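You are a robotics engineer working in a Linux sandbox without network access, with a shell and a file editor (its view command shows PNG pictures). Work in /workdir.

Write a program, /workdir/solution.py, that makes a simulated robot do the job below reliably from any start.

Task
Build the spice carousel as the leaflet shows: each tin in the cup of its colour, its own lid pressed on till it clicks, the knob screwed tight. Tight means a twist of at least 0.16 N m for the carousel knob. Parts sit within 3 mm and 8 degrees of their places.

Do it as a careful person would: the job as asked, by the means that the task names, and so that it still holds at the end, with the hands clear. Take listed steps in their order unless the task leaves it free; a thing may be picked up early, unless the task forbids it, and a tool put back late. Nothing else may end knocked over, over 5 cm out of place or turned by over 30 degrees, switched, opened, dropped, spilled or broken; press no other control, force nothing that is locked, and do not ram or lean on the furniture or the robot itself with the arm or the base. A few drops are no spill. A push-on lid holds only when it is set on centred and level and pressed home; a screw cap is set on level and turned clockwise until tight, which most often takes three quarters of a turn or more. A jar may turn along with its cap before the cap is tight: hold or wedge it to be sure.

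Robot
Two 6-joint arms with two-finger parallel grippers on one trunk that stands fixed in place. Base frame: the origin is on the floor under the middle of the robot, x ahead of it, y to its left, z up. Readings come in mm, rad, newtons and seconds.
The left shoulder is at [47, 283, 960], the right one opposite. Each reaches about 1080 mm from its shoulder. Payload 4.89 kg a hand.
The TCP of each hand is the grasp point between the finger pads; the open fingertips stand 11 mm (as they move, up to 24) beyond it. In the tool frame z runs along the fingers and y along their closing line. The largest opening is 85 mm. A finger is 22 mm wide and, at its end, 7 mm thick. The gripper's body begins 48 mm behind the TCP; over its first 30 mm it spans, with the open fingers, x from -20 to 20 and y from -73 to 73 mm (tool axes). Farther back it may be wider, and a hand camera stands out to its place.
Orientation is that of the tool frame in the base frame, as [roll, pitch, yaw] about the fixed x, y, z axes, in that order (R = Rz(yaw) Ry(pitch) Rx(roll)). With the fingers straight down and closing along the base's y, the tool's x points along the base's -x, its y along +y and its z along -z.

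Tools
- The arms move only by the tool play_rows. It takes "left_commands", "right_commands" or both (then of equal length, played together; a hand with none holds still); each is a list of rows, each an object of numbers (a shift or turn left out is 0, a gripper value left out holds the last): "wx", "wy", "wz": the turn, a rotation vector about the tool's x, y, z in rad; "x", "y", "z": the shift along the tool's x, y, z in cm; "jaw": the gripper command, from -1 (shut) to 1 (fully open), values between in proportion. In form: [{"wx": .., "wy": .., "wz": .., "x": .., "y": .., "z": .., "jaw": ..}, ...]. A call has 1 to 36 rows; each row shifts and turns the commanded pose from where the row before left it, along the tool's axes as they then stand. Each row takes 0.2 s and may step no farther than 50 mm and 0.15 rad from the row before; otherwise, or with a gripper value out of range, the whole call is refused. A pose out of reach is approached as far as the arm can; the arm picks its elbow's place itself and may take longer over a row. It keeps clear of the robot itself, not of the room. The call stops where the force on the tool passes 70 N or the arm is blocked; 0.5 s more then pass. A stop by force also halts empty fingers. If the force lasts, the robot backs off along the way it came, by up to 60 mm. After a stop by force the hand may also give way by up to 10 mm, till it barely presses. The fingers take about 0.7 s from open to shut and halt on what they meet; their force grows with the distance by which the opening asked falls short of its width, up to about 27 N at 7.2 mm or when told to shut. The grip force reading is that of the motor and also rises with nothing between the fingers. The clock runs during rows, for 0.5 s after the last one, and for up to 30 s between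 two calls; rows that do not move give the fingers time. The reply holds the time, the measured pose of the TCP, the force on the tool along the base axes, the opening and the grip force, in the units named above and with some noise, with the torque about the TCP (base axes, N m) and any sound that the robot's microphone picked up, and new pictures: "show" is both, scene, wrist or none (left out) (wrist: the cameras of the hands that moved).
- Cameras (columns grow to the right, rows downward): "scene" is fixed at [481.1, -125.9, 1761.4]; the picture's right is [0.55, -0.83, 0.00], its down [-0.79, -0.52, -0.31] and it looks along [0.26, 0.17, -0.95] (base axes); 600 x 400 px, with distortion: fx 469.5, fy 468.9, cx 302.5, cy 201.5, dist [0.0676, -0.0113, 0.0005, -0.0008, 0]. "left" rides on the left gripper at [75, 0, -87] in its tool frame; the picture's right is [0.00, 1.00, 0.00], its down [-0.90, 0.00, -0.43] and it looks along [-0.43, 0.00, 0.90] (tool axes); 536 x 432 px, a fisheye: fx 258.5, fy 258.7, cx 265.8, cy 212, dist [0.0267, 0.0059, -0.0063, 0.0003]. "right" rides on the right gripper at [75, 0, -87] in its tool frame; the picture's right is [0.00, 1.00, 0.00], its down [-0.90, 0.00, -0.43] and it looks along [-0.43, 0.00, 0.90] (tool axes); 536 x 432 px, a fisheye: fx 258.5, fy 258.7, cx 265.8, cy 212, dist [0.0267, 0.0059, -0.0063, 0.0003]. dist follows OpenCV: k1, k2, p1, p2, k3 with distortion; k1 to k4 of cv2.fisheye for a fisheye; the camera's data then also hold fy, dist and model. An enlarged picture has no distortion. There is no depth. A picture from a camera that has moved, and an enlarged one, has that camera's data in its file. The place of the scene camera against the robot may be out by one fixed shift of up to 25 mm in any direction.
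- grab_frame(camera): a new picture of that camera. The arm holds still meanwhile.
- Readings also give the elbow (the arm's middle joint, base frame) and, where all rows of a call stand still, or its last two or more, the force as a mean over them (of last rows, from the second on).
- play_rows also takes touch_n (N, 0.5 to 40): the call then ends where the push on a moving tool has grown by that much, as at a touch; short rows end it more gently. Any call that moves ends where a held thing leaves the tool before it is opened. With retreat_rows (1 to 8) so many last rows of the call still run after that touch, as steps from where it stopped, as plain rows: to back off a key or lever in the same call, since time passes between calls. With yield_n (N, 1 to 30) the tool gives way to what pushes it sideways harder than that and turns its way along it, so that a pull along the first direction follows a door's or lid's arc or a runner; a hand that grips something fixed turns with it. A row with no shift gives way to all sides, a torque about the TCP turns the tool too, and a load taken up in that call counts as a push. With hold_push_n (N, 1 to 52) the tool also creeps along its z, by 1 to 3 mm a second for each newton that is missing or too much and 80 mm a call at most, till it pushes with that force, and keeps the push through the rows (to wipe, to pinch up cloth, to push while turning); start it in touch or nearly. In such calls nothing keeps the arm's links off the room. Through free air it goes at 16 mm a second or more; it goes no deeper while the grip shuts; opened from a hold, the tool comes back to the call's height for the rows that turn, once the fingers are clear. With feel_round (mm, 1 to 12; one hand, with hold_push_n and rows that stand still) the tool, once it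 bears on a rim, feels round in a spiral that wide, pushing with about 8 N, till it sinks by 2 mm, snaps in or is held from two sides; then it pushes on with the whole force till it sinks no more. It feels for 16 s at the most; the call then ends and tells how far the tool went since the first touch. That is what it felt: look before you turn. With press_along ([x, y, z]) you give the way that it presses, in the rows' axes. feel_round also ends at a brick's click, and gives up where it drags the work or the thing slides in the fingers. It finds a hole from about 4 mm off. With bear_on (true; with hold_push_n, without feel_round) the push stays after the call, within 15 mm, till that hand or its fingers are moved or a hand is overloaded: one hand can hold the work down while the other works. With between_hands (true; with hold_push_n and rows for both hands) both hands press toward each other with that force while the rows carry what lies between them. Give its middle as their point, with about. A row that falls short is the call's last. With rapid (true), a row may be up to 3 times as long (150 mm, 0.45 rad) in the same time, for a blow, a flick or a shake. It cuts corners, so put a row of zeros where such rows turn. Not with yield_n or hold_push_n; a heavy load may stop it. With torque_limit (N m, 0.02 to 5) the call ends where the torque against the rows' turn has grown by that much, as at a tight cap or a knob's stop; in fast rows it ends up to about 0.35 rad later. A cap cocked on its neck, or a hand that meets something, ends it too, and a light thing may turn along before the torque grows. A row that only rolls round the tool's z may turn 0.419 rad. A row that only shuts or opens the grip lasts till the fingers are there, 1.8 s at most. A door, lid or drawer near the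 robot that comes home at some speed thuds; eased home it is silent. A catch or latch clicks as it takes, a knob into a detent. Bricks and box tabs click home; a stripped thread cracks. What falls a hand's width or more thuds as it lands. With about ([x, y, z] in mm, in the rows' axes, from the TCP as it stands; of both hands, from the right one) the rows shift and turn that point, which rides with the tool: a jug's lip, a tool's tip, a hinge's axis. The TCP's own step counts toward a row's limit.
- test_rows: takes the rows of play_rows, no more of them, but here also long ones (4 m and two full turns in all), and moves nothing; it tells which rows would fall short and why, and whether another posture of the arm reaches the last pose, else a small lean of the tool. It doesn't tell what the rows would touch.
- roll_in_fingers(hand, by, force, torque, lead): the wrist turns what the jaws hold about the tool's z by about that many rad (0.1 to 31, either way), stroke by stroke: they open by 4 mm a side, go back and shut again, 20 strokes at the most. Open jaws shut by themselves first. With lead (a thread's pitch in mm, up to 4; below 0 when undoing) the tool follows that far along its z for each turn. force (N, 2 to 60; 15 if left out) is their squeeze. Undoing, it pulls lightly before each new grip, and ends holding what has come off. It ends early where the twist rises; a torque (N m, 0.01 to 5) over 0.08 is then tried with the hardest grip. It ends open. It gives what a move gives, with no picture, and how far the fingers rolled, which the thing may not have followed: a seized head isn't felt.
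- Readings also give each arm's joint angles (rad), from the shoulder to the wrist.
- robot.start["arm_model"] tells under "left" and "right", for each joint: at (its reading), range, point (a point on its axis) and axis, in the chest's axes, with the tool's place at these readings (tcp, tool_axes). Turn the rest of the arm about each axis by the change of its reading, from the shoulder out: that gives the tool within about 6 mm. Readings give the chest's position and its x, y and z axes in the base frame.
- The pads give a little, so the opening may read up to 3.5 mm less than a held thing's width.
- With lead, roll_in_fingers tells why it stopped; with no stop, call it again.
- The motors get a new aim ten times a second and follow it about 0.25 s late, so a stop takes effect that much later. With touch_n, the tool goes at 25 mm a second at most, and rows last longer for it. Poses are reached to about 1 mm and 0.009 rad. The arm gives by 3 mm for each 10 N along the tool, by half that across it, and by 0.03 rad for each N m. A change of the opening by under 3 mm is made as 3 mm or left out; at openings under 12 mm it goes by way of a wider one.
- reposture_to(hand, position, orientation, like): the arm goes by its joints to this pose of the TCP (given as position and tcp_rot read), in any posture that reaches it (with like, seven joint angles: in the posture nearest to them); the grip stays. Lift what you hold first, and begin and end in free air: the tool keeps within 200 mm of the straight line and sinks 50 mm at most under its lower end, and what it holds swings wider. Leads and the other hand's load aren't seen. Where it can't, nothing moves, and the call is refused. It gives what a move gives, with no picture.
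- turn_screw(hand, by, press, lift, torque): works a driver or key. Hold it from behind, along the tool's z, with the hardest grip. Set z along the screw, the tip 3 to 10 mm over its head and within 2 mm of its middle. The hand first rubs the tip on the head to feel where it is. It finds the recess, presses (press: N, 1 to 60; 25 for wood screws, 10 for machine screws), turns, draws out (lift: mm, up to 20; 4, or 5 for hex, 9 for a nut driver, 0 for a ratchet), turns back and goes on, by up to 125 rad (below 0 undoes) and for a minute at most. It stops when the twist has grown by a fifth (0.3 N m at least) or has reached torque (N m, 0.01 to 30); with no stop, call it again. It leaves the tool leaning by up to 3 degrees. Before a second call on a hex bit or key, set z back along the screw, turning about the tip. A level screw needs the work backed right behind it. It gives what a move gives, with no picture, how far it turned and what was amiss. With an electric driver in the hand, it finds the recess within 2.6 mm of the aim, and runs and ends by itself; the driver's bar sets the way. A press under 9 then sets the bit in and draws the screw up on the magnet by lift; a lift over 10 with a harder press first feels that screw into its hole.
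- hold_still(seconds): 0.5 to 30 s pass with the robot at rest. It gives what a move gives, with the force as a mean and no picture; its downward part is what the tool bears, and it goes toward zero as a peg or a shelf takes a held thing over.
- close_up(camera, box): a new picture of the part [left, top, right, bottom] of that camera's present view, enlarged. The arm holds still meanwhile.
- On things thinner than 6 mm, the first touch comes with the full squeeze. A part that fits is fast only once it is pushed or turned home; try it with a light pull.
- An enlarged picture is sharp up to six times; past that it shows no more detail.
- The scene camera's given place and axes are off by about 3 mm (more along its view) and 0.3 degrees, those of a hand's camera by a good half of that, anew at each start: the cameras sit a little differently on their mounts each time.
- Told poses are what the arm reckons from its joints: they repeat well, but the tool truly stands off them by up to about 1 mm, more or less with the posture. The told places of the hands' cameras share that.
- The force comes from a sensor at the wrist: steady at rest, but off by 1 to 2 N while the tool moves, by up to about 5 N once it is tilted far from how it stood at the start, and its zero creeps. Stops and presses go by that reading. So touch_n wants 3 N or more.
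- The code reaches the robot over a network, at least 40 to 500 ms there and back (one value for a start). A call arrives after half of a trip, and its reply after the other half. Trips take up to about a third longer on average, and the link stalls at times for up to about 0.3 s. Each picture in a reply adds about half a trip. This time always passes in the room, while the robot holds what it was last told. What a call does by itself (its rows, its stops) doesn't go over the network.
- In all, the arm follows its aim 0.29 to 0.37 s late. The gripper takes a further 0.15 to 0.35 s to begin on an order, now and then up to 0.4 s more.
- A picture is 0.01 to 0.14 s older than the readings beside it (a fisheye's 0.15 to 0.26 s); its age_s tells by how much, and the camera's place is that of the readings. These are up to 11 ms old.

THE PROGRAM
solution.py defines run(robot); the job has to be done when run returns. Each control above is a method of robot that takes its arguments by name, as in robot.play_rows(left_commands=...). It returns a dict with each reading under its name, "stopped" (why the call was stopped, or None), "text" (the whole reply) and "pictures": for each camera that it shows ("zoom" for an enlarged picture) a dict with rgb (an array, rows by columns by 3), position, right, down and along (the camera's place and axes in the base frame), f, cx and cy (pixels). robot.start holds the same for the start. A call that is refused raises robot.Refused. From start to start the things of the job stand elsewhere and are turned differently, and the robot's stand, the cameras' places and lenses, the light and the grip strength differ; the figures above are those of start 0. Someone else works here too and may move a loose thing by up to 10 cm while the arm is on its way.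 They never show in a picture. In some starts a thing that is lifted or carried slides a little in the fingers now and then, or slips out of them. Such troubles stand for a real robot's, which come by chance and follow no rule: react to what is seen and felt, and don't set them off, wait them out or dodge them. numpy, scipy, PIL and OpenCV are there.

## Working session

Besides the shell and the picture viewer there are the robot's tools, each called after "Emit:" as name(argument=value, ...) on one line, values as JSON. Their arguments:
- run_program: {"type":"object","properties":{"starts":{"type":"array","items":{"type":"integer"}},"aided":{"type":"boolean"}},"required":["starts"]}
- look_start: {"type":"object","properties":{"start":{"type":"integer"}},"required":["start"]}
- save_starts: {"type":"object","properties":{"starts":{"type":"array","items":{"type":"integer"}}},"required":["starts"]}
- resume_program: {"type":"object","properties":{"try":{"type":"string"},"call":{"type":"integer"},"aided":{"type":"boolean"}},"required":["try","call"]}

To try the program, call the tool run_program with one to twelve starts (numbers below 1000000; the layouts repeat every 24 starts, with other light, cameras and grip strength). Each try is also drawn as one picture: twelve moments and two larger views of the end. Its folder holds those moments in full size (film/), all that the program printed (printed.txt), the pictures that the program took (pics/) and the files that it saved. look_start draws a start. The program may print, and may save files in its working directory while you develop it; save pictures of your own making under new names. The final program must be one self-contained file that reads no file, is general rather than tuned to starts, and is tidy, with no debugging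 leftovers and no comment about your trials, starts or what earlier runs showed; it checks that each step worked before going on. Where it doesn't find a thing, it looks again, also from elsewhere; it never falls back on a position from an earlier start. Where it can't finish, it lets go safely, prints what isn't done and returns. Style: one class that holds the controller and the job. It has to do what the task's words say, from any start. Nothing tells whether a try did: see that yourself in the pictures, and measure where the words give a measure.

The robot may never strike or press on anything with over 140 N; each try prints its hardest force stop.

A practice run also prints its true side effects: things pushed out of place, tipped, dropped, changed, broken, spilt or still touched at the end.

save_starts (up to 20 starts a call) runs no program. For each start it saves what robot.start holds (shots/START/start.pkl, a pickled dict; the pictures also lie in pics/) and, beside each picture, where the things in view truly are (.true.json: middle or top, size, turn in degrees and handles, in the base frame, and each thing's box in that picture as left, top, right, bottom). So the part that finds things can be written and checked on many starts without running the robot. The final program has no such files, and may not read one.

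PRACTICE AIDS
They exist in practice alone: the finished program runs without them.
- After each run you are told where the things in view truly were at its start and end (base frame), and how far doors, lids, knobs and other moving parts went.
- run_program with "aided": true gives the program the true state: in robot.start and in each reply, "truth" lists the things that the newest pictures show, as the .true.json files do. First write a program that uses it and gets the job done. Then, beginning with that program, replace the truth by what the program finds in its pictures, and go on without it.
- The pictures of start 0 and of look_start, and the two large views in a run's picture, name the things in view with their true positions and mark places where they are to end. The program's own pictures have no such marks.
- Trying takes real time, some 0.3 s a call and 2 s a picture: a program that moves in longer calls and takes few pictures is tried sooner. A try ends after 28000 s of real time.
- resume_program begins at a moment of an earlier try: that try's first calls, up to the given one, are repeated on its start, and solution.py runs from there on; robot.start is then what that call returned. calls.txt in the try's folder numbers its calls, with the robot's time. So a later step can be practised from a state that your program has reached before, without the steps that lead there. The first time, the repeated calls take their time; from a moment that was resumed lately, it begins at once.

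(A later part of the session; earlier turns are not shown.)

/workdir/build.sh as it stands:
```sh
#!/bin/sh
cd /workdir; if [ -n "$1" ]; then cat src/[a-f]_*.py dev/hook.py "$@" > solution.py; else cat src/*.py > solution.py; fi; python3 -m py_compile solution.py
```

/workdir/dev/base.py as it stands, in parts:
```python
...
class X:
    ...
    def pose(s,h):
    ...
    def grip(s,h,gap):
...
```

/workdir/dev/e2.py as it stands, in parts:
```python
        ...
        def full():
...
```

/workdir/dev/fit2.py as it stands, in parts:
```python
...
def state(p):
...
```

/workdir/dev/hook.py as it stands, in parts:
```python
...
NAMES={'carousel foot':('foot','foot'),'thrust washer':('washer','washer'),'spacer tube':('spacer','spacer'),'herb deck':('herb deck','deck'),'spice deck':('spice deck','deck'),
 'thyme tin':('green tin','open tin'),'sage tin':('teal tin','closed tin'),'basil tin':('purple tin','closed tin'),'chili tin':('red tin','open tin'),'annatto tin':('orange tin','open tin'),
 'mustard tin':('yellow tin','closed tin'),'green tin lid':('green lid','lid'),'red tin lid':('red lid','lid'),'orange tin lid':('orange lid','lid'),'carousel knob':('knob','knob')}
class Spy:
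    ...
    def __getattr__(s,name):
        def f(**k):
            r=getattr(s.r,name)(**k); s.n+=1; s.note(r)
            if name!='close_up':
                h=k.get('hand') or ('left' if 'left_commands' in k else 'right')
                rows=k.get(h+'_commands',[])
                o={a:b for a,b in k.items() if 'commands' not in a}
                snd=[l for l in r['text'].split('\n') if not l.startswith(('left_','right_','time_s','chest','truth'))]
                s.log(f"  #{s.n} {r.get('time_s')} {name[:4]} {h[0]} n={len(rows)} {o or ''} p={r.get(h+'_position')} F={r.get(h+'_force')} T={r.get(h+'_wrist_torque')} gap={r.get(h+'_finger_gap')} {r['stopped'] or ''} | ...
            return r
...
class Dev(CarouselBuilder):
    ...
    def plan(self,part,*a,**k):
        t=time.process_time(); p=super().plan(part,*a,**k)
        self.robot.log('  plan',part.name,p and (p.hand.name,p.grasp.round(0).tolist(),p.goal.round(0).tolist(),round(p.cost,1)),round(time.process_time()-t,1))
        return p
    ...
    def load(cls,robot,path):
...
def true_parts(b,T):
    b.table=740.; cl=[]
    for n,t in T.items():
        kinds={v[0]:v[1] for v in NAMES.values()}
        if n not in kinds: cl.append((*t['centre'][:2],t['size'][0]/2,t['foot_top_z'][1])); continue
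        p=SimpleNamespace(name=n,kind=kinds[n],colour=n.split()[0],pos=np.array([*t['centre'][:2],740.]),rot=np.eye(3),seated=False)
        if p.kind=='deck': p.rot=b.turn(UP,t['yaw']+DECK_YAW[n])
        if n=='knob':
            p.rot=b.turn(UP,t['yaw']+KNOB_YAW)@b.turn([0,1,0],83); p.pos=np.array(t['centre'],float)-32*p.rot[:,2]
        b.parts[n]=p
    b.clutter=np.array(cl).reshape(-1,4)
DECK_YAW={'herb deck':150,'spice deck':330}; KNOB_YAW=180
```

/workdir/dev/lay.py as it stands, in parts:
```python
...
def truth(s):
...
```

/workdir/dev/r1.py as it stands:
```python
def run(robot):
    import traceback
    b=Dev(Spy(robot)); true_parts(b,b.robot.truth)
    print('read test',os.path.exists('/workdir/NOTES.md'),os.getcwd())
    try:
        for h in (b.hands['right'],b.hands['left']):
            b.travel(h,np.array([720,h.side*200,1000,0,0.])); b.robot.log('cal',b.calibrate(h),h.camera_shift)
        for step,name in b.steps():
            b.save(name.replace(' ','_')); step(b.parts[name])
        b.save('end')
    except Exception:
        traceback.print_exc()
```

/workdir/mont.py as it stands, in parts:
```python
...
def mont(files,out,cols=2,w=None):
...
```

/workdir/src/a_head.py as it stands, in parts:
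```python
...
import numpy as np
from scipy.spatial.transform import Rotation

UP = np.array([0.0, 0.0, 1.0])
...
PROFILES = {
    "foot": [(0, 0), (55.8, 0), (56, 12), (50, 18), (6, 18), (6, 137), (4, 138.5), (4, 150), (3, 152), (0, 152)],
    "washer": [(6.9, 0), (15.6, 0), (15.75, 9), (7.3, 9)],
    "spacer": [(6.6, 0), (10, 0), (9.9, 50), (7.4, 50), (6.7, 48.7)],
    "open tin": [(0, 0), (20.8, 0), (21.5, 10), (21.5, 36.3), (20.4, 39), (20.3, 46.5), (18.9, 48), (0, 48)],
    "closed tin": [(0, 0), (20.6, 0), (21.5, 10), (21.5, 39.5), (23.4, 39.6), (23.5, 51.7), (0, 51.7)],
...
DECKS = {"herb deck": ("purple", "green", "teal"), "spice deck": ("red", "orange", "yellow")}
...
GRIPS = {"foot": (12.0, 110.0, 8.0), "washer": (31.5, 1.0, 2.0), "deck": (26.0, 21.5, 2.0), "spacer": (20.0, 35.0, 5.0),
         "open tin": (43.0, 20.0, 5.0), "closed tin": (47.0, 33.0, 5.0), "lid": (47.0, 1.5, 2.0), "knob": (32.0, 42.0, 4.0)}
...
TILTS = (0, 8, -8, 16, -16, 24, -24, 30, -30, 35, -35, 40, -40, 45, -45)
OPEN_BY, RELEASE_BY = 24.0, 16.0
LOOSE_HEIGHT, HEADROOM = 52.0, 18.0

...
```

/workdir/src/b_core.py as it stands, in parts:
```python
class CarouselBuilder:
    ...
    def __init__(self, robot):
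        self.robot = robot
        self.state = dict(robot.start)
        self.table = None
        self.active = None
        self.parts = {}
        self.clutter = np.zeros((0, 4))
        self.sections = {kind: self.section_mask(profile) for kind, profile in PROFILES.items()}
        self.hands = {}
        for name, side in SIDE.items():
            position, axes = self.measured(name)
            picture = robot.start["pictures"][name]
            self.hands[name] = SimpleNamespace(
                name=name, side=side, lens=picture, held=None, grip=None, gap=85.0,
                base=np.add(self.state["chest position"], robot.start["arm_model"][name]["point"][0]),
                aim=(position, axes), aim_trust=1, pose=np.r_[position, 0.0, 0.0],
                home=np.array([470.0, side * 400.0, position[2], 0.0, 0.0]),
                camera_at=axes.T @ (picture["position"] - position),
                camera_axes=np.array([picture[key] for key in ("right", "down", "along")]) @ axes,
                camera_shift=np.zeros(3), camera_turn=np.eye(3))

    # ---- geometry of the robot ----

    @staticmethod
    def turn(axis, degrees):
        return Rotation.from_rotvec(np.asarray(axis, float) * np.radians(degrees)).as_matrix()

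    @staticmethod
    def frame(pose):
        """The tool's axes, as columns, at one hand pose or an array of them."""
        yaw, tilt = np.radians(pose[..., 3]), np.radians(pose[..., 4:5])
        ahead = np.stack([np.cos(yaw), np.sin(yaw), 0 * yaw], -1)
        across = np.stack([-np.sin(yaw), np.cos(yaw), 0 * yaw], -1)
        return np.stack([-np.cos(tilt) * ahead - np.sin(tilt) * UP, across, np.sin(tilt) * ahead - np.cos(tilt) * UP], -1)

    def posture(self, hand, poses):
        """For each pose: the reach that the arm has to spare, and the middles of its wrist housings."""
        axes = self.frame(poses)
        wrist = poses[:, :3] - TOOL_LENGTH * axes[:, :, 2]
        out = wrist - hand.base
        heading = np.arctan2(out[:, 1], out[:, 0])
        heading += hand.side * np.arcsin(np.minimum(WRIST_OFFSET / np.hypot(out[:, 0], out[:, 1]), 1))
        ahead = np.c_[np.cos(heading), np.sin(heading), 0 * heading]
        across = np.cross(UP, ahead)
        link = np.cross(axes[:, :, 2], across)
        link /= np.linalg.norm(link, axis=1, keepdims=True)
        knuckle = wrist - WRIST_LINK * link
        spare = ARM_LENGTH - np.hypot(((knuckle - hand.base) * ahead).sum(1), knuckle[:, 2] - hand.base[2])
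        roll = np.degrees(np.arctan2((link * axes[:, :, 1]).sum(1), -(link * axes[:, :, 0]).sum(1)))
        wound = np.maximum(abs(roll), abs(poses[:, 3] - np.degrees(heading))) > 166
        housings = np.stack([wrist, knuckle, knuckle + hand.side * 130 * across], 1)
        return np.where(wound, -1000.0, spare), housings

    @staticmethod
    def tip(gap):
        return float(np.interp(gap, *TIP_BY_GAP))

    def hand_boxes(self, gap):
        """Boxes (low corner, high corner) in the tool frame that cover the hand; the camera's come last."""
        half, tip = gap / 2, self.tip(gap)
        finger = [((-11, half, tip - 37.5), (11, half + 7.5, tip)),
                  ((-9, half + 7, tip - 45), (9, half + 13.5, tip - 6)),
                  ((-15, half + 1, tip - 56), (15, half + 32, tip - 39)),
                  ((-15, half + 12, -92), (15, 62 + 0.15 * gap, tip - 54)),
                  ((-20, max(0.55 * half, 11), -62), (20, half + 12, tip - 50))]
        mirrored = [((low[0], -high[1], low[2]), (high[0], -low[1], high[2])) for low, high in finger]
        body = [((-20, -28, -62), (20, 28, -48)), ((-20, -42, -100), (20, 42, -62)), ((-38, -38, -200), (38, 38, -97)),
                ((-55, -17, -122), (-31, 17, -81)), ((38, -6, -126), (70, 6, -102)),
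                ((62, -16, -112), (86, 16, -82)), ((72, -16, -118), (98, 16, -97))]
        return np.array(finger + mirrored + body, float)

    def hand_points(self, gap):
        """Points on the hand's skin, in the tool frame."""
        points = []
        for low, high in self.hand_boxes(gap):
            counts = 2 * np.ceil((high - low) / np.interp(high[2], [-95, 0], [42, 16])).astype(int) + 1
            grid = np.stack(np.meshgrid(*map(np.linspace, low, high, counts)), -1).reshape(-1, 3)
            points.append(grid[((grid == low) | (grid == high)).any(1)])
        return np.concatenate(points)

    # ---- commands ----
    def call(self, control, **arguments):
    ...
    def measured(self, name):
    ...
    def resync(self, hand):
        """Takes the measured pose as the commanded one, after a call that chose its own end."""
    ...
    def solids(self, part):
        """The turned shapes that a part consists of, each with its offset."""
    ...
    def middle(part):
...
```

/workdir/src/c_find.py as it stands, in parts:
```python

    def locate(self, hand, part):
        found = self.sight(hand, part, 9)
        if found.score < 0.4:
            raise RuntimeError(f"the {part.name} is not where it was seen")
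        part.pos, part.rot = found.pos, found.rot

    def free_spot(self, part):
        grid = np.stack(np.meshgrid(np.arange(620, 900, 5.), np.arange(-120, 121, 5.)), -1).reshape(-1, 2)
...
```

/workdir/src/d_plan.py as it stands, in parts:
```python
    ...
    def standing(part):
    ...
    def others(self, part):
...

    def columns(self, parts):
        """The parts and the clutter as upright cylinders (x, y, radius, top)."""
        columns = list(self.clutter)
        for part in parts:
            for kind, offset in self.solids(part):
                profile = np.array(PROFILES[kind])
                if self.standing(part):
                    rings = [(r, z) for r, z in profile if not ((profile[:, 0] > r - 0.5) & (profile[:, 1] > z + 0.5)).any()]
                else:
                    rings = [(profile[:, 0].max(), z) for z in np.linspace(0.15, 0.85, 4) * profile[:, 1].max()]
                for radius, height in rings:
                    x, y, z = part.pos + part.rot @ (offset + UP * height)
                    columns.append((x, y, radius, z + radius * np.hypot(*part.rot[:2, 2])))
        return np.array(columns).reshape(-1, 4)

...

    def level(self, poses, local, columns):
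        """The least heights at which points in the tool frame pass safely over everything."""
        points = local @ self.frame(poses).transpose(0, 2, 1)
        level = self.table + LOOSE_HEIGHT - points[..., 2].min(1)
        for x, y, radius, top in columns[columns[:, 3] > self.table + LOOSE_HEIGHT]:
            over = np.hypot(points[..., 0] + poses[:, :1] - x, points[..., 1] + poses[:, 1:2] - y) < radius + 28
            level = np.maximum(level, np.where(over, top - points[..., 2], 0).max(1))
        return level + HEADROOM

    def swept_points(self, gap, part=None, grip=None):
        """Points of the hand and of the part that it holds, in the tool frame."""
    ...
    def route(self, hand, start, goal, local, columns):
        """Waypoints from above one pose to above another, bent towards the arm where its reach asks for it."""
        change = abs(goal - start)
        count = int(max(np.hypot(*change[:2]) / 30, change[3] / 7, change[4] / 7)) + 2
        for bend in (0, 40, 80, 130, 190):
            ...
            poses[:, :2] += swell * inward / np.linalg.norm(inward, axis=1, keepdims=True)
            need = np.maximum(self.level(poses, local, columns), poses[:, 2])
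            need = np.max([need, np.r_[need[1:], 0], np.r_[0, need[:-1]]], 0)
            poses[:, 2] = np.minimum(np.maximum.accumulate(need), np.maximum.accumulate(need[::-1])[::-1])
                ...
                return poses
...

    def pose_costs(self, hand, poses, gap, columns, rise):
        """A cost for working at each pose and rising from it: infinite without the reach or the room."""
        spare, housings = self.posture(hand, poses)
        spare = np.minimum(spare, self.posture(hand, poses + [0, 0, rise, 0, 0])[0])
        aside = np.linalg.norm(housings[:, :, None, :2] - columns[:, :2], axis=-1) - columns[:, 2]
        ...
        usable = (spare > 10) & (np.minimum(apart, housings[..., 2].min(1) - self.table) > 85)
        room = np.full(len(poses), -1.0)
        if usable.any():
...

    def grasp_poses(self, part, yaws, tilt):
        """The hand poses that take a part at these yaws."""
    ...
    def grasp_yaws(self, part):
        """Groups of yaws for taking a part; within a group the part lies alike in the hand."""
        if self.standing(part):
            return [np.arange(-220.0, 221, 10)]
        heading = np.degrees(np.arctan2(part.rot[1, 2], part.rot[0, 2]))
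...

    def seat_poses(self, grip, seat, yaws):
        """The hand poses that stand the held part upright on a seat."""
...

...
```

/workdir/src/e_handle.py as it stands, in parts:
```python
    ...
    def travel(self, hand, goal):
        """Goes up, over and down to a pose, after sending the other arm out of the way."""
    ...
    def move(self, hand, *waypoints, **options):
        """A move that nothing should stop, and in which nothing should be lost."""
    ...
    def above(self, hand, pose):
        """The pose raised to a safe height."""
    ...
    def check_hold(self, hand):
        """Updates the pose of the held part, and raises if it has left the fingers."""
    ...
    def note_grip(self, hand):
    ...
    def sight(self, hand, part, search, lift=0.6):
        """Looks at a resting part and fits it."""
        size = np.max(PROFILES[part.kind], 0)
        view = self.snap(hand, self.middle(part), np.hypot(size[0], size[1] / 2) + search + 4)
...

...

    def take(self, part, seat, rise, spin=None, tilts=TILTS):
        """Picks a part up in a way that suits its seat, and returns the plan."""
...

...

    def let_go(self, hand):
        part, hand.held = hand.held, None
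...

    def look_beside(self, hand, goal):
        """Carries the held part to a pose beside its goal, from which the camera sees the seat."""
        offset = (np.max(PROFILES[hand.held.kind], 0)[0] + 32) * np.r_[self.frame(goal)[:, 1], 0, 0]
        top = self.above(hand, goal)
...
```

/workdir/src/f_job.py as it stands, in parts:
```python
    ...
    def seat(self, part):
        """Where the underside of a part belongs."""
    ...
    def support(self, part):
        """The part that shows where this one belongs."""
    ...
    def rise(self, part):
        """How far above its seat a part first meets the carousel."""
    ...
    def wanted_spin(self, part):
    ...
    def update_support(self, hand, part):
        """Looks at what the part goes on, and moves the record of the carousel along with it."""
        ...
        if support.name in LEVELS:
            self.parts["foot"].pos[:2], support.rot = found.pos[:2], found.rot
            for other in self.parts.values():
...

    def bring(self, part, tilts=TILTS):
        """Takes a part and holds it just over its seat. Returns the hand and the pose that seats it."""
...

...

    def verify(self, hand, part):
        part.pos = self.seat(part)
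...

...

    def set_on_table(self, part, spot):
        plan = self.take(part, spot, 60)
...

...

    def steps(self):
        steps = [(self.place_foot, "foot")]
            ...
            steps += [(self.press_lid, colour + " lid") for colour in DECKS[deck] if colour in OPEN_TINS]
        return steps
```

```bash
cd /workdir
python3 - <<'E'
import re
def sub(p,a,b,n=1):
    s=open(p).read(); assert a in s,(p,a); open(p,'w').write(s.replace(a,b) if n==0 else s.replace(a,b,n))
def between(p,a,b,new):
    s=open(p).read(); i=s.index(a); j=s.index(b,i) if b else len(s); open(p,'w').write(s[:i]+new+s[j:])
open('/workdir/dev/ed.py','w').write('''def sub(p,a,b,n=1):
    p='/workdir/'+p; s=open(p).read(); assert a in s,(p,a); open(p,'w').write(s.replace(a,b) if n==0 else s.replace(a,b,n))
def between(p,a,b,new):
    p='/workdir/'+p; s=open(p).read(); i=s.index(a); j=s.index(b,i+1) if b else len(s); open(p,'w').write(s[:i]+new+s[j:])
''')
import sys; sys.path.insert(0,'/workdir/dev')
from ed import *
sub('src/a_head.py','from scipy.spatial.transform','from scipy.spatial import ConvexHull\nfrom scipy.spatial.transform')
sub('src/a_head.py','LOOSE_HEIGHT, HEADROOM = 52.0, 18.0','''YAWS = np.arange(-220.0, 221.0, 10.0)
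# The tallest loose part, the room that is kept over things, and the height allowed for furniture beside the table.
LOOSE_HEIGHT, HEADROOM, FURNITURE_HEIGHT = 52.0, 18.0, 178.0
HOUSING_RADIUS = 65.0''')
sub('src/b_core.py','self.clutter = np.zeros((0, 4))','self.clutter = np.zeros((0, 5))\n        self.ground = None')
P='src/d_plan.py'
between(P,'    def columns(','    def level(','''    @staticmethod
    def size(part):
        """A part's radius and length."""
        return np.max(PROFILES[part.kind], 0)

    @staticmethod
    def spin(rot):
        return np.degrees(np.arctan2(-rot[0, 1], rot[1, 1]))

    def columns(self, parts, clutter=True):
        """Parts and clutter as upright columns (x, y, radius, top, half side of a square that the radius rounds)."""
        columns = list(self.clutter) if clutter else []
        for part in parts:
            for kind, offset in self.solids(part):
                profile = np.array(PROFILES[kind])
                if self.standing(part):
                    rings = [(r, z) for r, z in profile if not ((profile[:, 0] > r - 0.5) & (profile[:, 1] > z + 0.5)).any()]
                else:
                    rings = [(profile[:, 0].max(), z) for z in np.linspace(0.15, 0.85, 4) * profile[:, 1].max()]
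                for radius, height in rings:
                    x, y, z = part.pos + part.rot @ (offset + UP * height)
                    columns.append((x, y, radius, z + radius * np.hypot(*part.rot[:2, 2]), 0))
        return np.array(columns).reshape(-1, 5)

    @staticmethod
    def aside(points, columns):
        """The level distances from points to the sides of columns."""
        dx, dy = (np.maximum(abs(points[..., k] - columns[..., k]) - columns[..., 4], 0) for k in (0, 1))
        return np.hypot(dx, dy) - columns[..., 2]

    def clearance(self, poses, gap, columns):
        """How far the hand stays from the table and the columns at each pose; the fingertips may come down close."""
        local = self.hand_points(gap)
        points = poses[:, None, :3] + local @ self.frame(poses).transpose(0, 2, 1)
        heights = points[..., 2] + 12 * (local[:, 2] > self.tip(gap) - 20)
        room = heights.min(1) - self.table
        for column in columns[self.aside(poses.mean(0), columns) < 230]:
            low = heights.min(0) < column[3] + 25
            apart = np.maximum(self.aside(points[:, low], column), heights[:, low] - column[3])
            room = np.minimum(room, apart.min(1, initial=25))
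        return room

    def arm_room(self, hand, poses, columns):
        """For each pose: the reach to spare, and how far the wrist's housings stay from the table and the columns."""
        spare, housings = self.posture(hand, poses)
        housings = housings[:, :, None]
        apart = np.hypot(np.maximum(self.aside(housings, columns), 0), np.maximum(housings[..., 2] - columns[:, 3], 0))
        return spare, np.minimum(apart.min((1, 2), initial=np.inf), housings[..., 2].min((1, 2)) - self.table) - HOUSING_RADIUS

''')
between(P,'        for x, y, radius, top in columns[columns[:, 3] > self.table + LOOSE','        return level + HEADROOM','''        for column in columns[columns[:, 3] > self.table + LOOSE_HEIGHT]:
            over = self.aside(points + poses[:, None, :3], column) < (8 if column[4] else 28)
            level = np.maximum(level, np.where(over, column[3] - points[..., 2], 0).max(1))
''')
sub(P,'''            need = np.maximum(self.level(poses, local, columns), poses[:, 2])
''','''            poses[:, 2] = np.maximum(self.level(poses, local, columns), poses[:, 2])
            for _ in range(8):
                poses[self.arm_room(hand, poses, columns)[1] < 12, 2] += 20
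            need = poses[:, 2]
''')
between(P,'        spare, housings = self.posture(hand, poses)\n        spare = np.minimum','        room = np.full','''        spare, apart = self.arm_room(hand, poses, columns)
        spare = np.minimum(spare, self.posture(hand, poses + [0, 0, rise, 0, 0])[0])
        usable = (spare > 10) & (apart > 14)
''')
sub(P,'return [np.arange(-220.0, 221, 10)]','return [YAWS]')
between(P,'    def seat_poses(',None,'''    def seat_poses(self, grip, seat, yaws, tilt=None):
        """The hand poses that put the held part on a seat: upright, unless the hand is to keep a tilt."""
        if tilt is None:
            tilt = np.degrees(np.arctan2(-grip[1][0, 2], -grip[1][2, 2]))
        poses = np.c_[np.zeros((len(yaws), 3)), yaws, np.full(len(yaws), tilt)]
        poses[:, :3] = seat - self.frame(poses) @ grip[0]
        return poses

    def grip_at(self, pose, part):
        axes = self.frame(pose)
        return axes.T @ (part.pos - pose[:3]), axes.T @ part.rot

    def plan(self, part, seat, rise, spin=None, upright=True, tilts=TILTS):
        """Chooses the hand, the grasp and the yaw for putting a part on a seat that is entered from rise above it."""
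        width = GRIPS[part.kind][0]
        around, rest = self.columns(self.parts.values()), self.columns(self.others(part))
        options = []
        for tilt in tilts:
            for hand in self.hands.values():
                base_cost = (tilt / 18) ** 2 + max(-hand.side * part.pos[1], 0) / 40 + (hand is not self.active)
                if sum(option[0] < base_cost for option in options) >= 6:
                    continue
                for group in self.grasp_yaws(part):
                    grasps = self.grasp_poses(part, group, tilt)
                    seats = self.seat_poses(self.grip_at(grasps[0], part), seat, YAWS, None if upright else tilt)
                    if abs(seats[0, 4]) > 62:
                        continue
                    taking = self.pose_costs(hand, grasps, width + OPEN_BY, around, 85)
                    if np.isinf(taking.min()):
                        continue
                    turns = YAWS - group[:, None]
                    costs = base_cost + taking[:, None] + self.pose_costs(hand, seats, width + RELEASE_BY, rest, rise + 40)
                    costs += abs(turns) / 90 + (max(abs(seats[0, 4]) - 45, 0) / 8) ** 2
                    if spin is not None:
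                        costs[abs((self.spin(part.rot) + turns - spin + 180) % 360 - 180) > 5] = np.inf
                    for index in np.argsort(costs, axis=None)[:3]:
                        row, column = np.unravel_index(index, costs.shape)
                        options.append((costs[row, column], hand, grasps[row], seats[column]))
        for cost, hand, grasp, goal in sorted(options, key=lambda option: option[0]):
            local = self.swept_points(width, part, self.grip_at(grasp, part))
            if np.isfinite(cost) and self.route(hand, grasp, goal, local, rest) is not None:
                return SimpleNamespace(hand=hand, grasp=grasp, goal=goal, cost=cost, seat=seat)
        return SimpleNamespace(hand=None, cost=np.inf)

    def mark_ground(self):
        """The table is known to lie between the parts; to the right of them furniture may stand."""
        ring = np.exp(2j * np.pi * np.arange(24) / 24)
        rims = np.concatenate([complex(*self.middle(part)[:2]) + self.size(part)[0] * ring for part in self.parts.values()])
        sides = ConvexHull(np.c_[rims.real, rims.imag]).equations
        grid = np.stack(np.meshgrid(*(np.arange(v.min(), v.max(), 6) for v in (rims.real, rims.imag))), -1).reshape(-1, 2)
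        self.ground = np.c_[grid, -(grid @ sides[:, :2].T + sides[:, 2]).max(1)]
        beside = (rims.real.min() + 400, rims.imag.min() - 436, 0, self.table + FURNITURE_HEIGHT, 400)
        self.clutter = np.vstack([self.clutter, beside])

    def ground_for(self, radius):
        """Points of the table that can bear a part, and their distances from the nearer and the farther arm."""
        points = self.ground[self.ground[:, 2] > radius + 10, :2]
        return points, *np.sort([np.linalg.norm(points - hand.base[:2], axis=1) for hand in self.hands.values()], 0)

    def free_spots(self, part, reserved=()):
        """A few roomy places on the table for a part, the best first."""
        radius = self.size(part)[0] if self.standing(part) else self.size(part)[1] / 2
        points, near, far = self.ground_for(radius)
        columns = np.vstack([self.columns(self.others(part)), *reserved])
        room = self.aside(points[:, None], columns).min(1) - radius
        costs = np.maximum(75 - room, 0) ** 2 / 200 + np.maximum(near - 830, 0) / 15 + np.maximum(far - 900, 0) / 60
        costs = np.where(room > 12, costs + np.linalg.norm(points - part.pos[:2], axis=1) / 100, np.inf)
        spots = []
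        while len(spots) < 6 and np.isfinite(costs.min()):
            spots.append(points[costs.argmin()])
            costs[np.linalg.norm(points - spots[-1], axis=1) < 45] = np.inf
        return spots

    def building_site(self):
        """Where the foot should stand for the arms to reach the whole carousel, and the parts that are in the way there."""
        foot = self.parts["foot"]
        points, near, far = self.ground_for(self.size(foot)[0])
        costs = np.maximum(near - 845, 0) ** 2 / 60 + np.maximum(far - 850, 0) ** 2 / 400
        costs += np.linalg.norm(points - foot.pos[:2], axis=1) / 60
        costs[(near > 872) | (self.aside(points[:, None], self.clutter).min(1) < 100)] = np.inf
        rooms = {part.name: self.aside(points[:, None], self.columns([part], False)).min(1) for part in self.others(foot)}
        for name, room in rooms.items():
            costs += np.where(room < 76, 150 if name in DECKS else 20, np.maximum(95 - room, 0) ** 2 / 100)
        best = costs.argmin()
        return np.r_[points[best], self.table], [self.parts[name] for name, room in rooms.items() if room[best] < 76]
''')
H='src/e_handle.py'
sub(H,'size = np.max(PROFILES[part.kind], 0)','size = self.size(part)',0)
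between(H,'    def take(','    def let_go(','''    def take(self, part, planner):
        """Picks a part up as the planner says, asking it again if the part is found elsewhere. Returns the plan."""
        width = GRIPS[part.kind][0]
        for _ in range(4):
            plan = planner()
            if plan.hand is None:
                raise RuntimeError(f"there is no way to take the {part.name}")
            hand, planned = plan.hand, self.middle(part)
            self.jaws(hand, width + OPEN_BY)
            self.travel(hand, self.above(hand, plan.grasp))
            self.locate(hand, part)
            yaws = np.concatenate(self.grasp_yaws(part))
            grasp = self.grasp_poses(part, [yaws[abs(yaws - plan.grasp[3]).argmin()]], plan.grasp[4])[0]
            if np.linalg.norm(self.middle(part) - planned) < 5 and abs(grasp[3] - plan.grasp[3]) < 8:
                break
        else:
            raise RuntimeError(f"the {part.name} is not where it was seen")
        self.move(hand, np.r_[grasp[:2], hand.pose[2], grasp[3:]],
                  np.r_[grasp[:2], min(hand.pose[2], grasp[2] + 60), grasp[3:]])
        self.move(hand, grasp, step=5.0, touch_n=7.0)
        if abs(self.jaws(hand, 0) - width + 1) > 4:
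            self.jaws(hand, width + OPEN_BY)
            raise RuntimeError(f"the fingers missed the {part.name}")
        hand.held = part
        self.note_grip(hand)
        hand.grip[0][1] -= (hand.grip[0] + hand.grip[1][:, 2] * self.size(part)[1] / 2)[1]
        self.move(hand, grasp + [0, 0, 12, 0, 0], step=6.0)
        return plan

    def shortfall(self, hand, goal):
        return self.measured(hand.name)[0][2] - goal[2]

    def lower(self, hand, goal):
        """Lowers the held part straight down until it bears. Returns how far above the goal that was."""
        for height, step, force in ((4.0, 5.0, 7.0), (-2.5, 1.3, 5.0)):
            if hand.pose[2] > goal[2] + height:
                stopped = self.glide(hand, np.r_[hand.pose[:2], goal[2] + height, hand.pose[3:]],
                                     step=step, free=False, touch_n=force)
                self.check_hold(hand)
                if stopped:
                    break
        return self.shortfall(hand, goal)

    def feel_in(self, hand):
        """Lets the held part feel round for its hole with a light push."""
        self.call("play_rows", **{hand.name + "_commands": [{}] * 3}, hold_push_n=5.0, feel_round=3.0,
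                  press_along=(-hand.aim[1][2]).tolist())
        self.resync(hand)
        self.check_hold(hand)

''')
sub(H,'(np.max(PROFILES[hand.held.kind], 0)[0] + 32)','(self.size(hand.held)[0] + 32)')
J='src/f_job.py'
between(J,'    def bring(','    def verify(','''    def set_aside(self, part, reserved=(), upright=True):
        """Moves a part to a roomy place on the table. One that stays lying is turned with its top towards the robot."""
        def planner():
            plans = [SimpleNamespace(hand=None, cost=np.inf)]
            for rank, spot in enumerate(self.free_spots(part, reserved)):
                if upright:
                    plans.append(self.plan(part, np.r_[spot, self.table], 40))
                else:
                    plans.append(self.plan(part, np.r_[spot + [self.size(part)[1] / 2, 0], part.pos[2]], 40, 180, False))
                plans[-1].cost += rank / 2
                if plans[-1].cost < 8:
                    break
            return min(plans, key=lambda plan: plan.cost)
        self.set_down(self.take(part, planner), upright)

    def set_down(self, plan, upright=True):
        """Puts the held part on the table as planned."""
        hand, part = plan.hand, plan.hand.held
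        self.travel(hand, self.above(hand, plan.goal))
        self.sight_in_hand(hand)
        goal = self.seat_poses(hand.grip, plan.seat, plan.goal[3:4], None if upright else plan.goal[4])[0]
        self.move(hand, np.r_[goal[:2], hand.pose[2], goal[3:]])
        if self.lower(hand, goal) > 3:
            raise RuntimeError(f"the {part.name} met something on its way down to the table")
        if upright:
            part.pos[2], part.rot = self.table, self.turn(UP, self.spin(part.rot))
        self.let_go(hand)
        self.locate(hand, part)

    def place_foot(self, foot):
        """Stands the foot within the reach of both arms."""
        site, in_the_way = self.building_site()
        for part in in_the_way:
            self.set_aside(part, [(*site[:2], 85, self.table, 0)], self.standing(part))
        if np.linalg.norm(site - foot.pos) > 10:
            self.set_down(self.take(foot, lambda: self.plan(foot, site, 40)))
        foot.seated = True

    def bring(self, part, tilts=TILTS):
        """Takes a part and holds it just over its seat. Returns the hand and the pose that seats it."""
        def planner():
            return self.plan(part, self.seat(part), self.rise(part), self.wanted_spin(part), tilts=tilts)
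        if not self.standing(part):
            if self.plan(part, np.r_[self.free_spots(part)[0], self.table], 40).cost > 16:
                self.set_aside(part, upright=False)
            self.set_aside(part)
        if planner().cost > 16:
            self.set_aside(part)
        plan = self.take(part, planner)
        hand = plan.hand
        self.look_beside(hand, plan.goal)
        self.update_support(hand, part)
        yaw = plan.goal[3]
        for _ in range(2):
            self.sight_in_hand(hand)
            if self.wanted_spin(part) is not None:
                yaw = hand.pose[3] + (self.wanted_spin(part) - self.spin(part.rot) + 180) % 360 - 180
            goal = self.seat_poses(hand.grip, self.seat(part), [yaw])[0]
            self.move(hand, np.r_[goal[:2], hand.pose[2], goal[3:]], goal + [0, 0, self.rise(part) + 7, 0, 0])
        return hand, goal

    def fit_on(self, part):
        """Sets a part on the post or into its cup."""
        hand, goal = self.bring(part)
        for _ in range(4):
            if self.lower(hand, goal) < 2.5:
                break
            self.feel_in(hand)
        else:
            raise RuntimeError(f"the {part.name} does not go down to its seat")
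        part.pos, part.rot = self.seat(part), self.turn(UP, self.spin(part.rot))
        self.let_go(hand)
        part.seated = True
        self.verify(hand, part)

''')
between(J,'    def set_on_table(','    def steps(','''    def screw_knob(self, knob):
        hand, goal = self.bring(knob, (0,))

''')
sub(J,'        return steps','        return steps + [(self.screw_knob, "knob")]')
sub(J,'''self.parts["foot"].pos[:2], support.rot = found.pos[:2], found.rot''','''self.parts["foot"].pos[:2], support.rot = found.pos[:2], found.rot''')
open('/workdir/src/c_find.py','w').write('''
    def locate(self, hand, part):
        found = self.sight(hand, part, 9)
        if found.score < 0.4:
            raise RuntimeError(f"the {part.name} is not where it was seen")
        part.pos, part.rot = np.r_[found.pos[:2], part.pos[2]], found.rot
''')
sub('dev/hook.py',"t['foot_top_z'][1])); continue","t['foot_top_z'][1],0)); continue")
sub('dev/hook.py',"b.clutter=np.array(cl).reshape(-1,4)","b.clutter=np.array(cl).reshape(-1,5); b.mark_ground()")
sub('dev/hook.py',"p and (p.hand.name,p.grasp.round(0).tolist(),p.goal.round(0).tolist(),round(p.cost,1))","p.hand and (p.hand.name,p.grasp.round(0).astype(int).tolist(),p.goal.round(0).astype(int).tolist(),round(float(p.cost),1))")
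sub('dev/hook.py',"if not l.startswith(('left_','right_','time_s','chest','truth'))]","if not l.startswith(('left_','right_','time_s','chest','truth','stopped in','left joints','right joints'))]")
sub('dev/hook.py',"{r['stopped'] or ''} |","{(r['stopped'] or '').replace('the force on the tool changed by as much as was asked','TOUCH').split('; the commanded')[0]} |")
E
cat > dev/t2.py <<'E'
# offline: runs the job's planning with a robot that does everything perfectly
import sys; sys.path[:0]=['dev','.']
from solution import *
from lay import truth
class R:
    def log(s,*a): pass
class Sim(Dev):
    def glide(s,hand,*w,**k):
        hand.pose=w[-1].copy(); s.state[hand.name+'_position']=hand.pose[:3]; s.state[hand.name+'_tcp_rot']=Rotation.from_matrix(s.frame(hand.pose)).as_euler('xyz')
        sp=s.posture(hand,np.array(w))[0].min()
        if sp<2: s.out.append(f'!reach{sp:.0f}')
    def jaws(s,hand,gap):
        hand.gap=gap or s.w; s.state[hand.name+'_finger_gap']=hand.gap; return hand.gap
    def locate(s,h,p): pass
    def sight(s,h,p,*a): return SimpleNamespace(**vars(p),score=1)
    def sight_in_hand(s,h): pass
    def take(s,part,planner):
        s.w=GRIPS[part.kind][0]; p=super().take(part,planner); s.out.append(f"{part.name[:6]}:{p.hand.name[0]}{p.grasp[4]:.0f}/{p.cost:.0f}"); return p
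for st in map(int,sys.argv[1:]):
    r=R(); r.start=pickle.load(open(f'shots/{st}/start.pkl','rb')); b=Sim(r); b.out=[]; b.state['text']='click'
    true_parts(b,{NAMES.get(n,(n,))[0]:t for n,t in truth(st).items()})
    t=time.time(); site=b.building_site()
    try:
        for step,name in b.steps(): step(b.parts[name])
    except (RuntimeError,KeyError) as e: b.out.append('FAIL '+str(e))
    print(st,site[0][:2].round(0),' '.join(b.out),round(time.time()-t))
E
./build.sh dev/r1.py; python3 dev/t2.py 0 1 2 3 4 5 6 7 8 9 10 11
```

```text
0 [790.  27.] foot:l8/1 washer:r40/11 herb d:r40/6 purple:r8/3 green :l8/1 teal t:l0/0 green :l0/0 spacer:r16/3 spice :l0/1 red ti:l0/0 orange:l8/0 yellow:r8/2 red li:l0/1 orange:l8/0 knob:r-30/5 knob:r0/4 6
1 [800.  13.] foot:l16/2 washer:r40/8 herb d:r40/6 purple:r0/1 green :l0/2 teal t:r0/2 green :l0/3 spacer:r16/3 spice :l8/8 red ti:l0/0 orange:l0/0 yellow:r0/2 red li:l0/1 orange:l0/0 knob:r-24/7 knob:r0/4 4
2 [802. 108.] foot:l8/1 washer:l40/6 herb d:r35/7 purple:l8/2 green :l8/1 teal t:r8/3 teal t:r40/15 green :l8/2 spacer:r16/3 spice :l8/2 red ti:l8/0 orange:l0/0 yellow:r8/1 red li:l0/1 orange:l24/2 knob:r-35/6 knob:r35/6 knob:l0/11 7
3 [784. 132.] foot:l16/2 washer:l35/15 herb d:r40/7 purple:l0/1 green :l8/1 teal t:l16/10 green :l0/1 spacer:r16/3 spice :l0/1 red ti:l8/1 orange:l0/0 yellow:r8/1 red li:l0/1 orange:l16/2 knob:r-16/2 knob:r35/6 knob:l0/8 7
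4 [812.  24.] foot:r8/1 washer:r35/11 herb d:r35/6 purple:l0/2 green :l8/0 teal t:r16/5 green :r0/1 spacer:r16/2 spice :l8/1 red ti:r0/1 orange:l8/1 yellow:r8/1 red li:l8/1 orange:l8/0 knob:r-30/5 knob:r0/0 FAIL there is no way to take the knob 7
5 [782. -76.] purple:r0/1 foot:r24/2 washer:l40/7 herb d:r35/7 purple:r0/3 green :l8/2 teal t:r8/2 green :l0/2 spacer:r16/4 spice :l16/5 red ti:r16/2 orange:l8/2 yellow:r8/3 red li:l0/1 orange:l8/0 knob:r-30/5 knob:r0/0 5
6 [814. -45.] foot:r16/2 washer:r40/5 herb d:r40/6 purple:l8/1 green :l8/0 teal t:r0/2 green :l0/2 spacer:r16/4 spice :l24/4 red ti:l16/1 orange:l16/1 yellow:r8/2 red li:l16/2 orange:l16/1 knob:r-24/6 knob:r0/0 4
7 [822. -30.] foot:r16/2 washer:r40/5 herb d:r35/6 purple:r0/1 green :l8/1 teal t:r0/1 green :l0/1 spacer:l16/2 spice :l8/0 red ti:l16/1 orange:l16/1 yellow:r16/2 red li:l16/2 orange:l24/2 FAIL there is no way to take the knob 5
8 [791. -44.] foot:r16/2 washer:r40/5 herb d:r40/6 purple:r0/0 green :l8/1 teal t:r8/5 green :r0/2 spacer:r16/2 spice :l8/2 red ti:l8/0 orange:l8/0 yellow:r0/1 red li:l8/1 orange:l8/0 knob:r-30/6 knob:r0/0 6
9 [778.  62.] foot:l8/1 washer:l40/5 herb d:r40/7 purple:r8/1 green :l8/2 teal t:r-24/6 green :l0/2 spacer:r16/3 spice :l0/1 red ti:l0/0 orange:l0/0 yellow:r0/1 red li:l0/1 orange:l0/0 knob:r30/6 knob:l0/4 6
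10 [788.  65.] foot:l8/1 washer:r40/7 herb d:r35/7 purple:l0/2 green :l8/0 teal t:r0/1 green :l8/2 spacer:r16/3 spice :l0/3 red ti:l0/0 orange:l8/0 yellow:r16/2 red li:l0/1 orange:l0/0 knob:r-30/6 knob:l0/5 5
11 [824. -21.] foot:r16/2 washer:l35/11 herb d:r40/7 purple:r8/1 green :l8/2 teal t:r16/4 green :r0/0 spacer:l16/3 spice :l8/0 red ti:l16/1 orange:l16/1 yellow:l0/0 red li:l16/1 orange:l16/1 FAIL there is no way to take the knob 6
```

```bash
cd /workdir && python3 - <<'E'
import sys; sys.path[:0]=['dev','.']
from lay import *
for s in range(12):
    T=truth(s)
    ref=T.get('thumb nut'); lf=T.get('leaflet')
    e=(ref['centre'][0]-108,ref['centre'][1]-810) if ref else None
    right=sorted([(t['centre'][1],t['centre'][0],n[:12],t['yaw'] if 'knob' in n else '') for n,t in T.items()])[:3]
    print(s,'corner',e,ref and ref['yaw'],[(n,x,y,a) for y,x,n,a in right], 'knob',T['carousel knob']['centre'][:2],T['carousel knob']['yaw'])
import cv2
from mont import mont
ims=[]
for s,box in ((7,(200,180,480,400)),(11,(280,20,560,240)),(4,(300,150,580,370))):
    ims.append(cv2.resize(cv2.imread(f'shots/{s}/pics/000_scene.png')[box[1]:box[3],box[0]:box[2]],None,fx=2,fy=2,interpolation=cv2.INTER_CUBIC))
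mont(ims,'pics/m.png',3)
E
```

```text
0 corner (557.0, -320.0) -91.0 [('herb deck', 864.0, -204.0, ''), ('mustard tin', 696.0, -203.0, ''), ('carousel kno', 628.0, -140.0, -107.0)] knob [628.0, -140.0] -107.0
1 corner (627.0, -320.0) -91.0 [('mustard tin', 655.0, -234.0, ''), ('herb deck', 940.0, -206.0, ''), ('sage tin', 769.0, -202.0, '')] knob [790.0, -105.0] 145.0
2 corner (628.0, -250.0) -91.0 [('sage tin', 795.0, -186.0, ''), ('carousel kno', 706.0, -175.0, 36.0), ('herb deck', 930.0, -113.0, '')] knob [706.0, -175.0] 36.0
3 corner (627.0, -249.0) -91.0 [('sage tin', 770.0, -180.0, ''), ('carousel kno', 697.0, -154.0, 47.0), ('herb deck', 930.0, -113.0, '')] knob [697.0, -154.0] 47.0
4 corner (592.0, -356.0) -91.0 [('sage tin', 793.0, -330.0, ''), ('carousel kno', 635.0, -294.0, -121.0), ('mustard tin', 715.0, -251.0, '')] knob [635.0, -294.0] -121.0
5 corner None None [('sage tin', 824.0, -311.0, ''), ('spacer tube', 737.0, -307.0, ''), ('herb deck', 943.0, -256.0, '')] knob [767.0, -247.0] 154.0
6 corner (698.0, -320.0) -91.0 [('spacer tube', 781.0, -287.0, ''), ('sage tin', 861.0, -252.0, ''), ('carousel kno', 736.0, -242.0, -122.0)] knob [736.0, -242.0] -122.0
7 corner (592.0, -356.0) -91.0 [('carousel kno', 682.0, -332.0, 163.0), ('sage tin', 740.0, -272.0, ''), ('herb deck', 895.0, -219.0, '')] knob [682.0, -332.0] 163.0
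8 corner (592.0, -356.0) -91.0 [('sage tin', 737.0, -326.0, ''), ('mustard tin', 676.0, -282.0, ''), ('herb deck', 895.0, -219.0, '')] knob [633.0, -205.0] 140.0
9 corner (557.0, -250.0) -91.0 [('sage tin', 739.0, -202.0, ''), ('basil tin', 603.0, -149.0, ''), ('spacer tube', 681.0, -139.0, '')] knob [639.0, -92.0] -39.0
10 corner (592.0, -285.0) -91.0 [('thrust washe', 748.0, -197.0, ''), ('herb deck', 911.0, -190.0, ''), ('carousel kno', 646.0, -178.0, -72.0)] knob [646.0, -178.0] -72.0
11 corner (592.0, -356.0) -91.0 [('carousel kno', 660.0, -305.0, -15.0), ('herb deck', 895.0, -219.0, ''), ('sage tin', 719.0, -158.0, '')] knob [660.0, -305.0] -15.0
```

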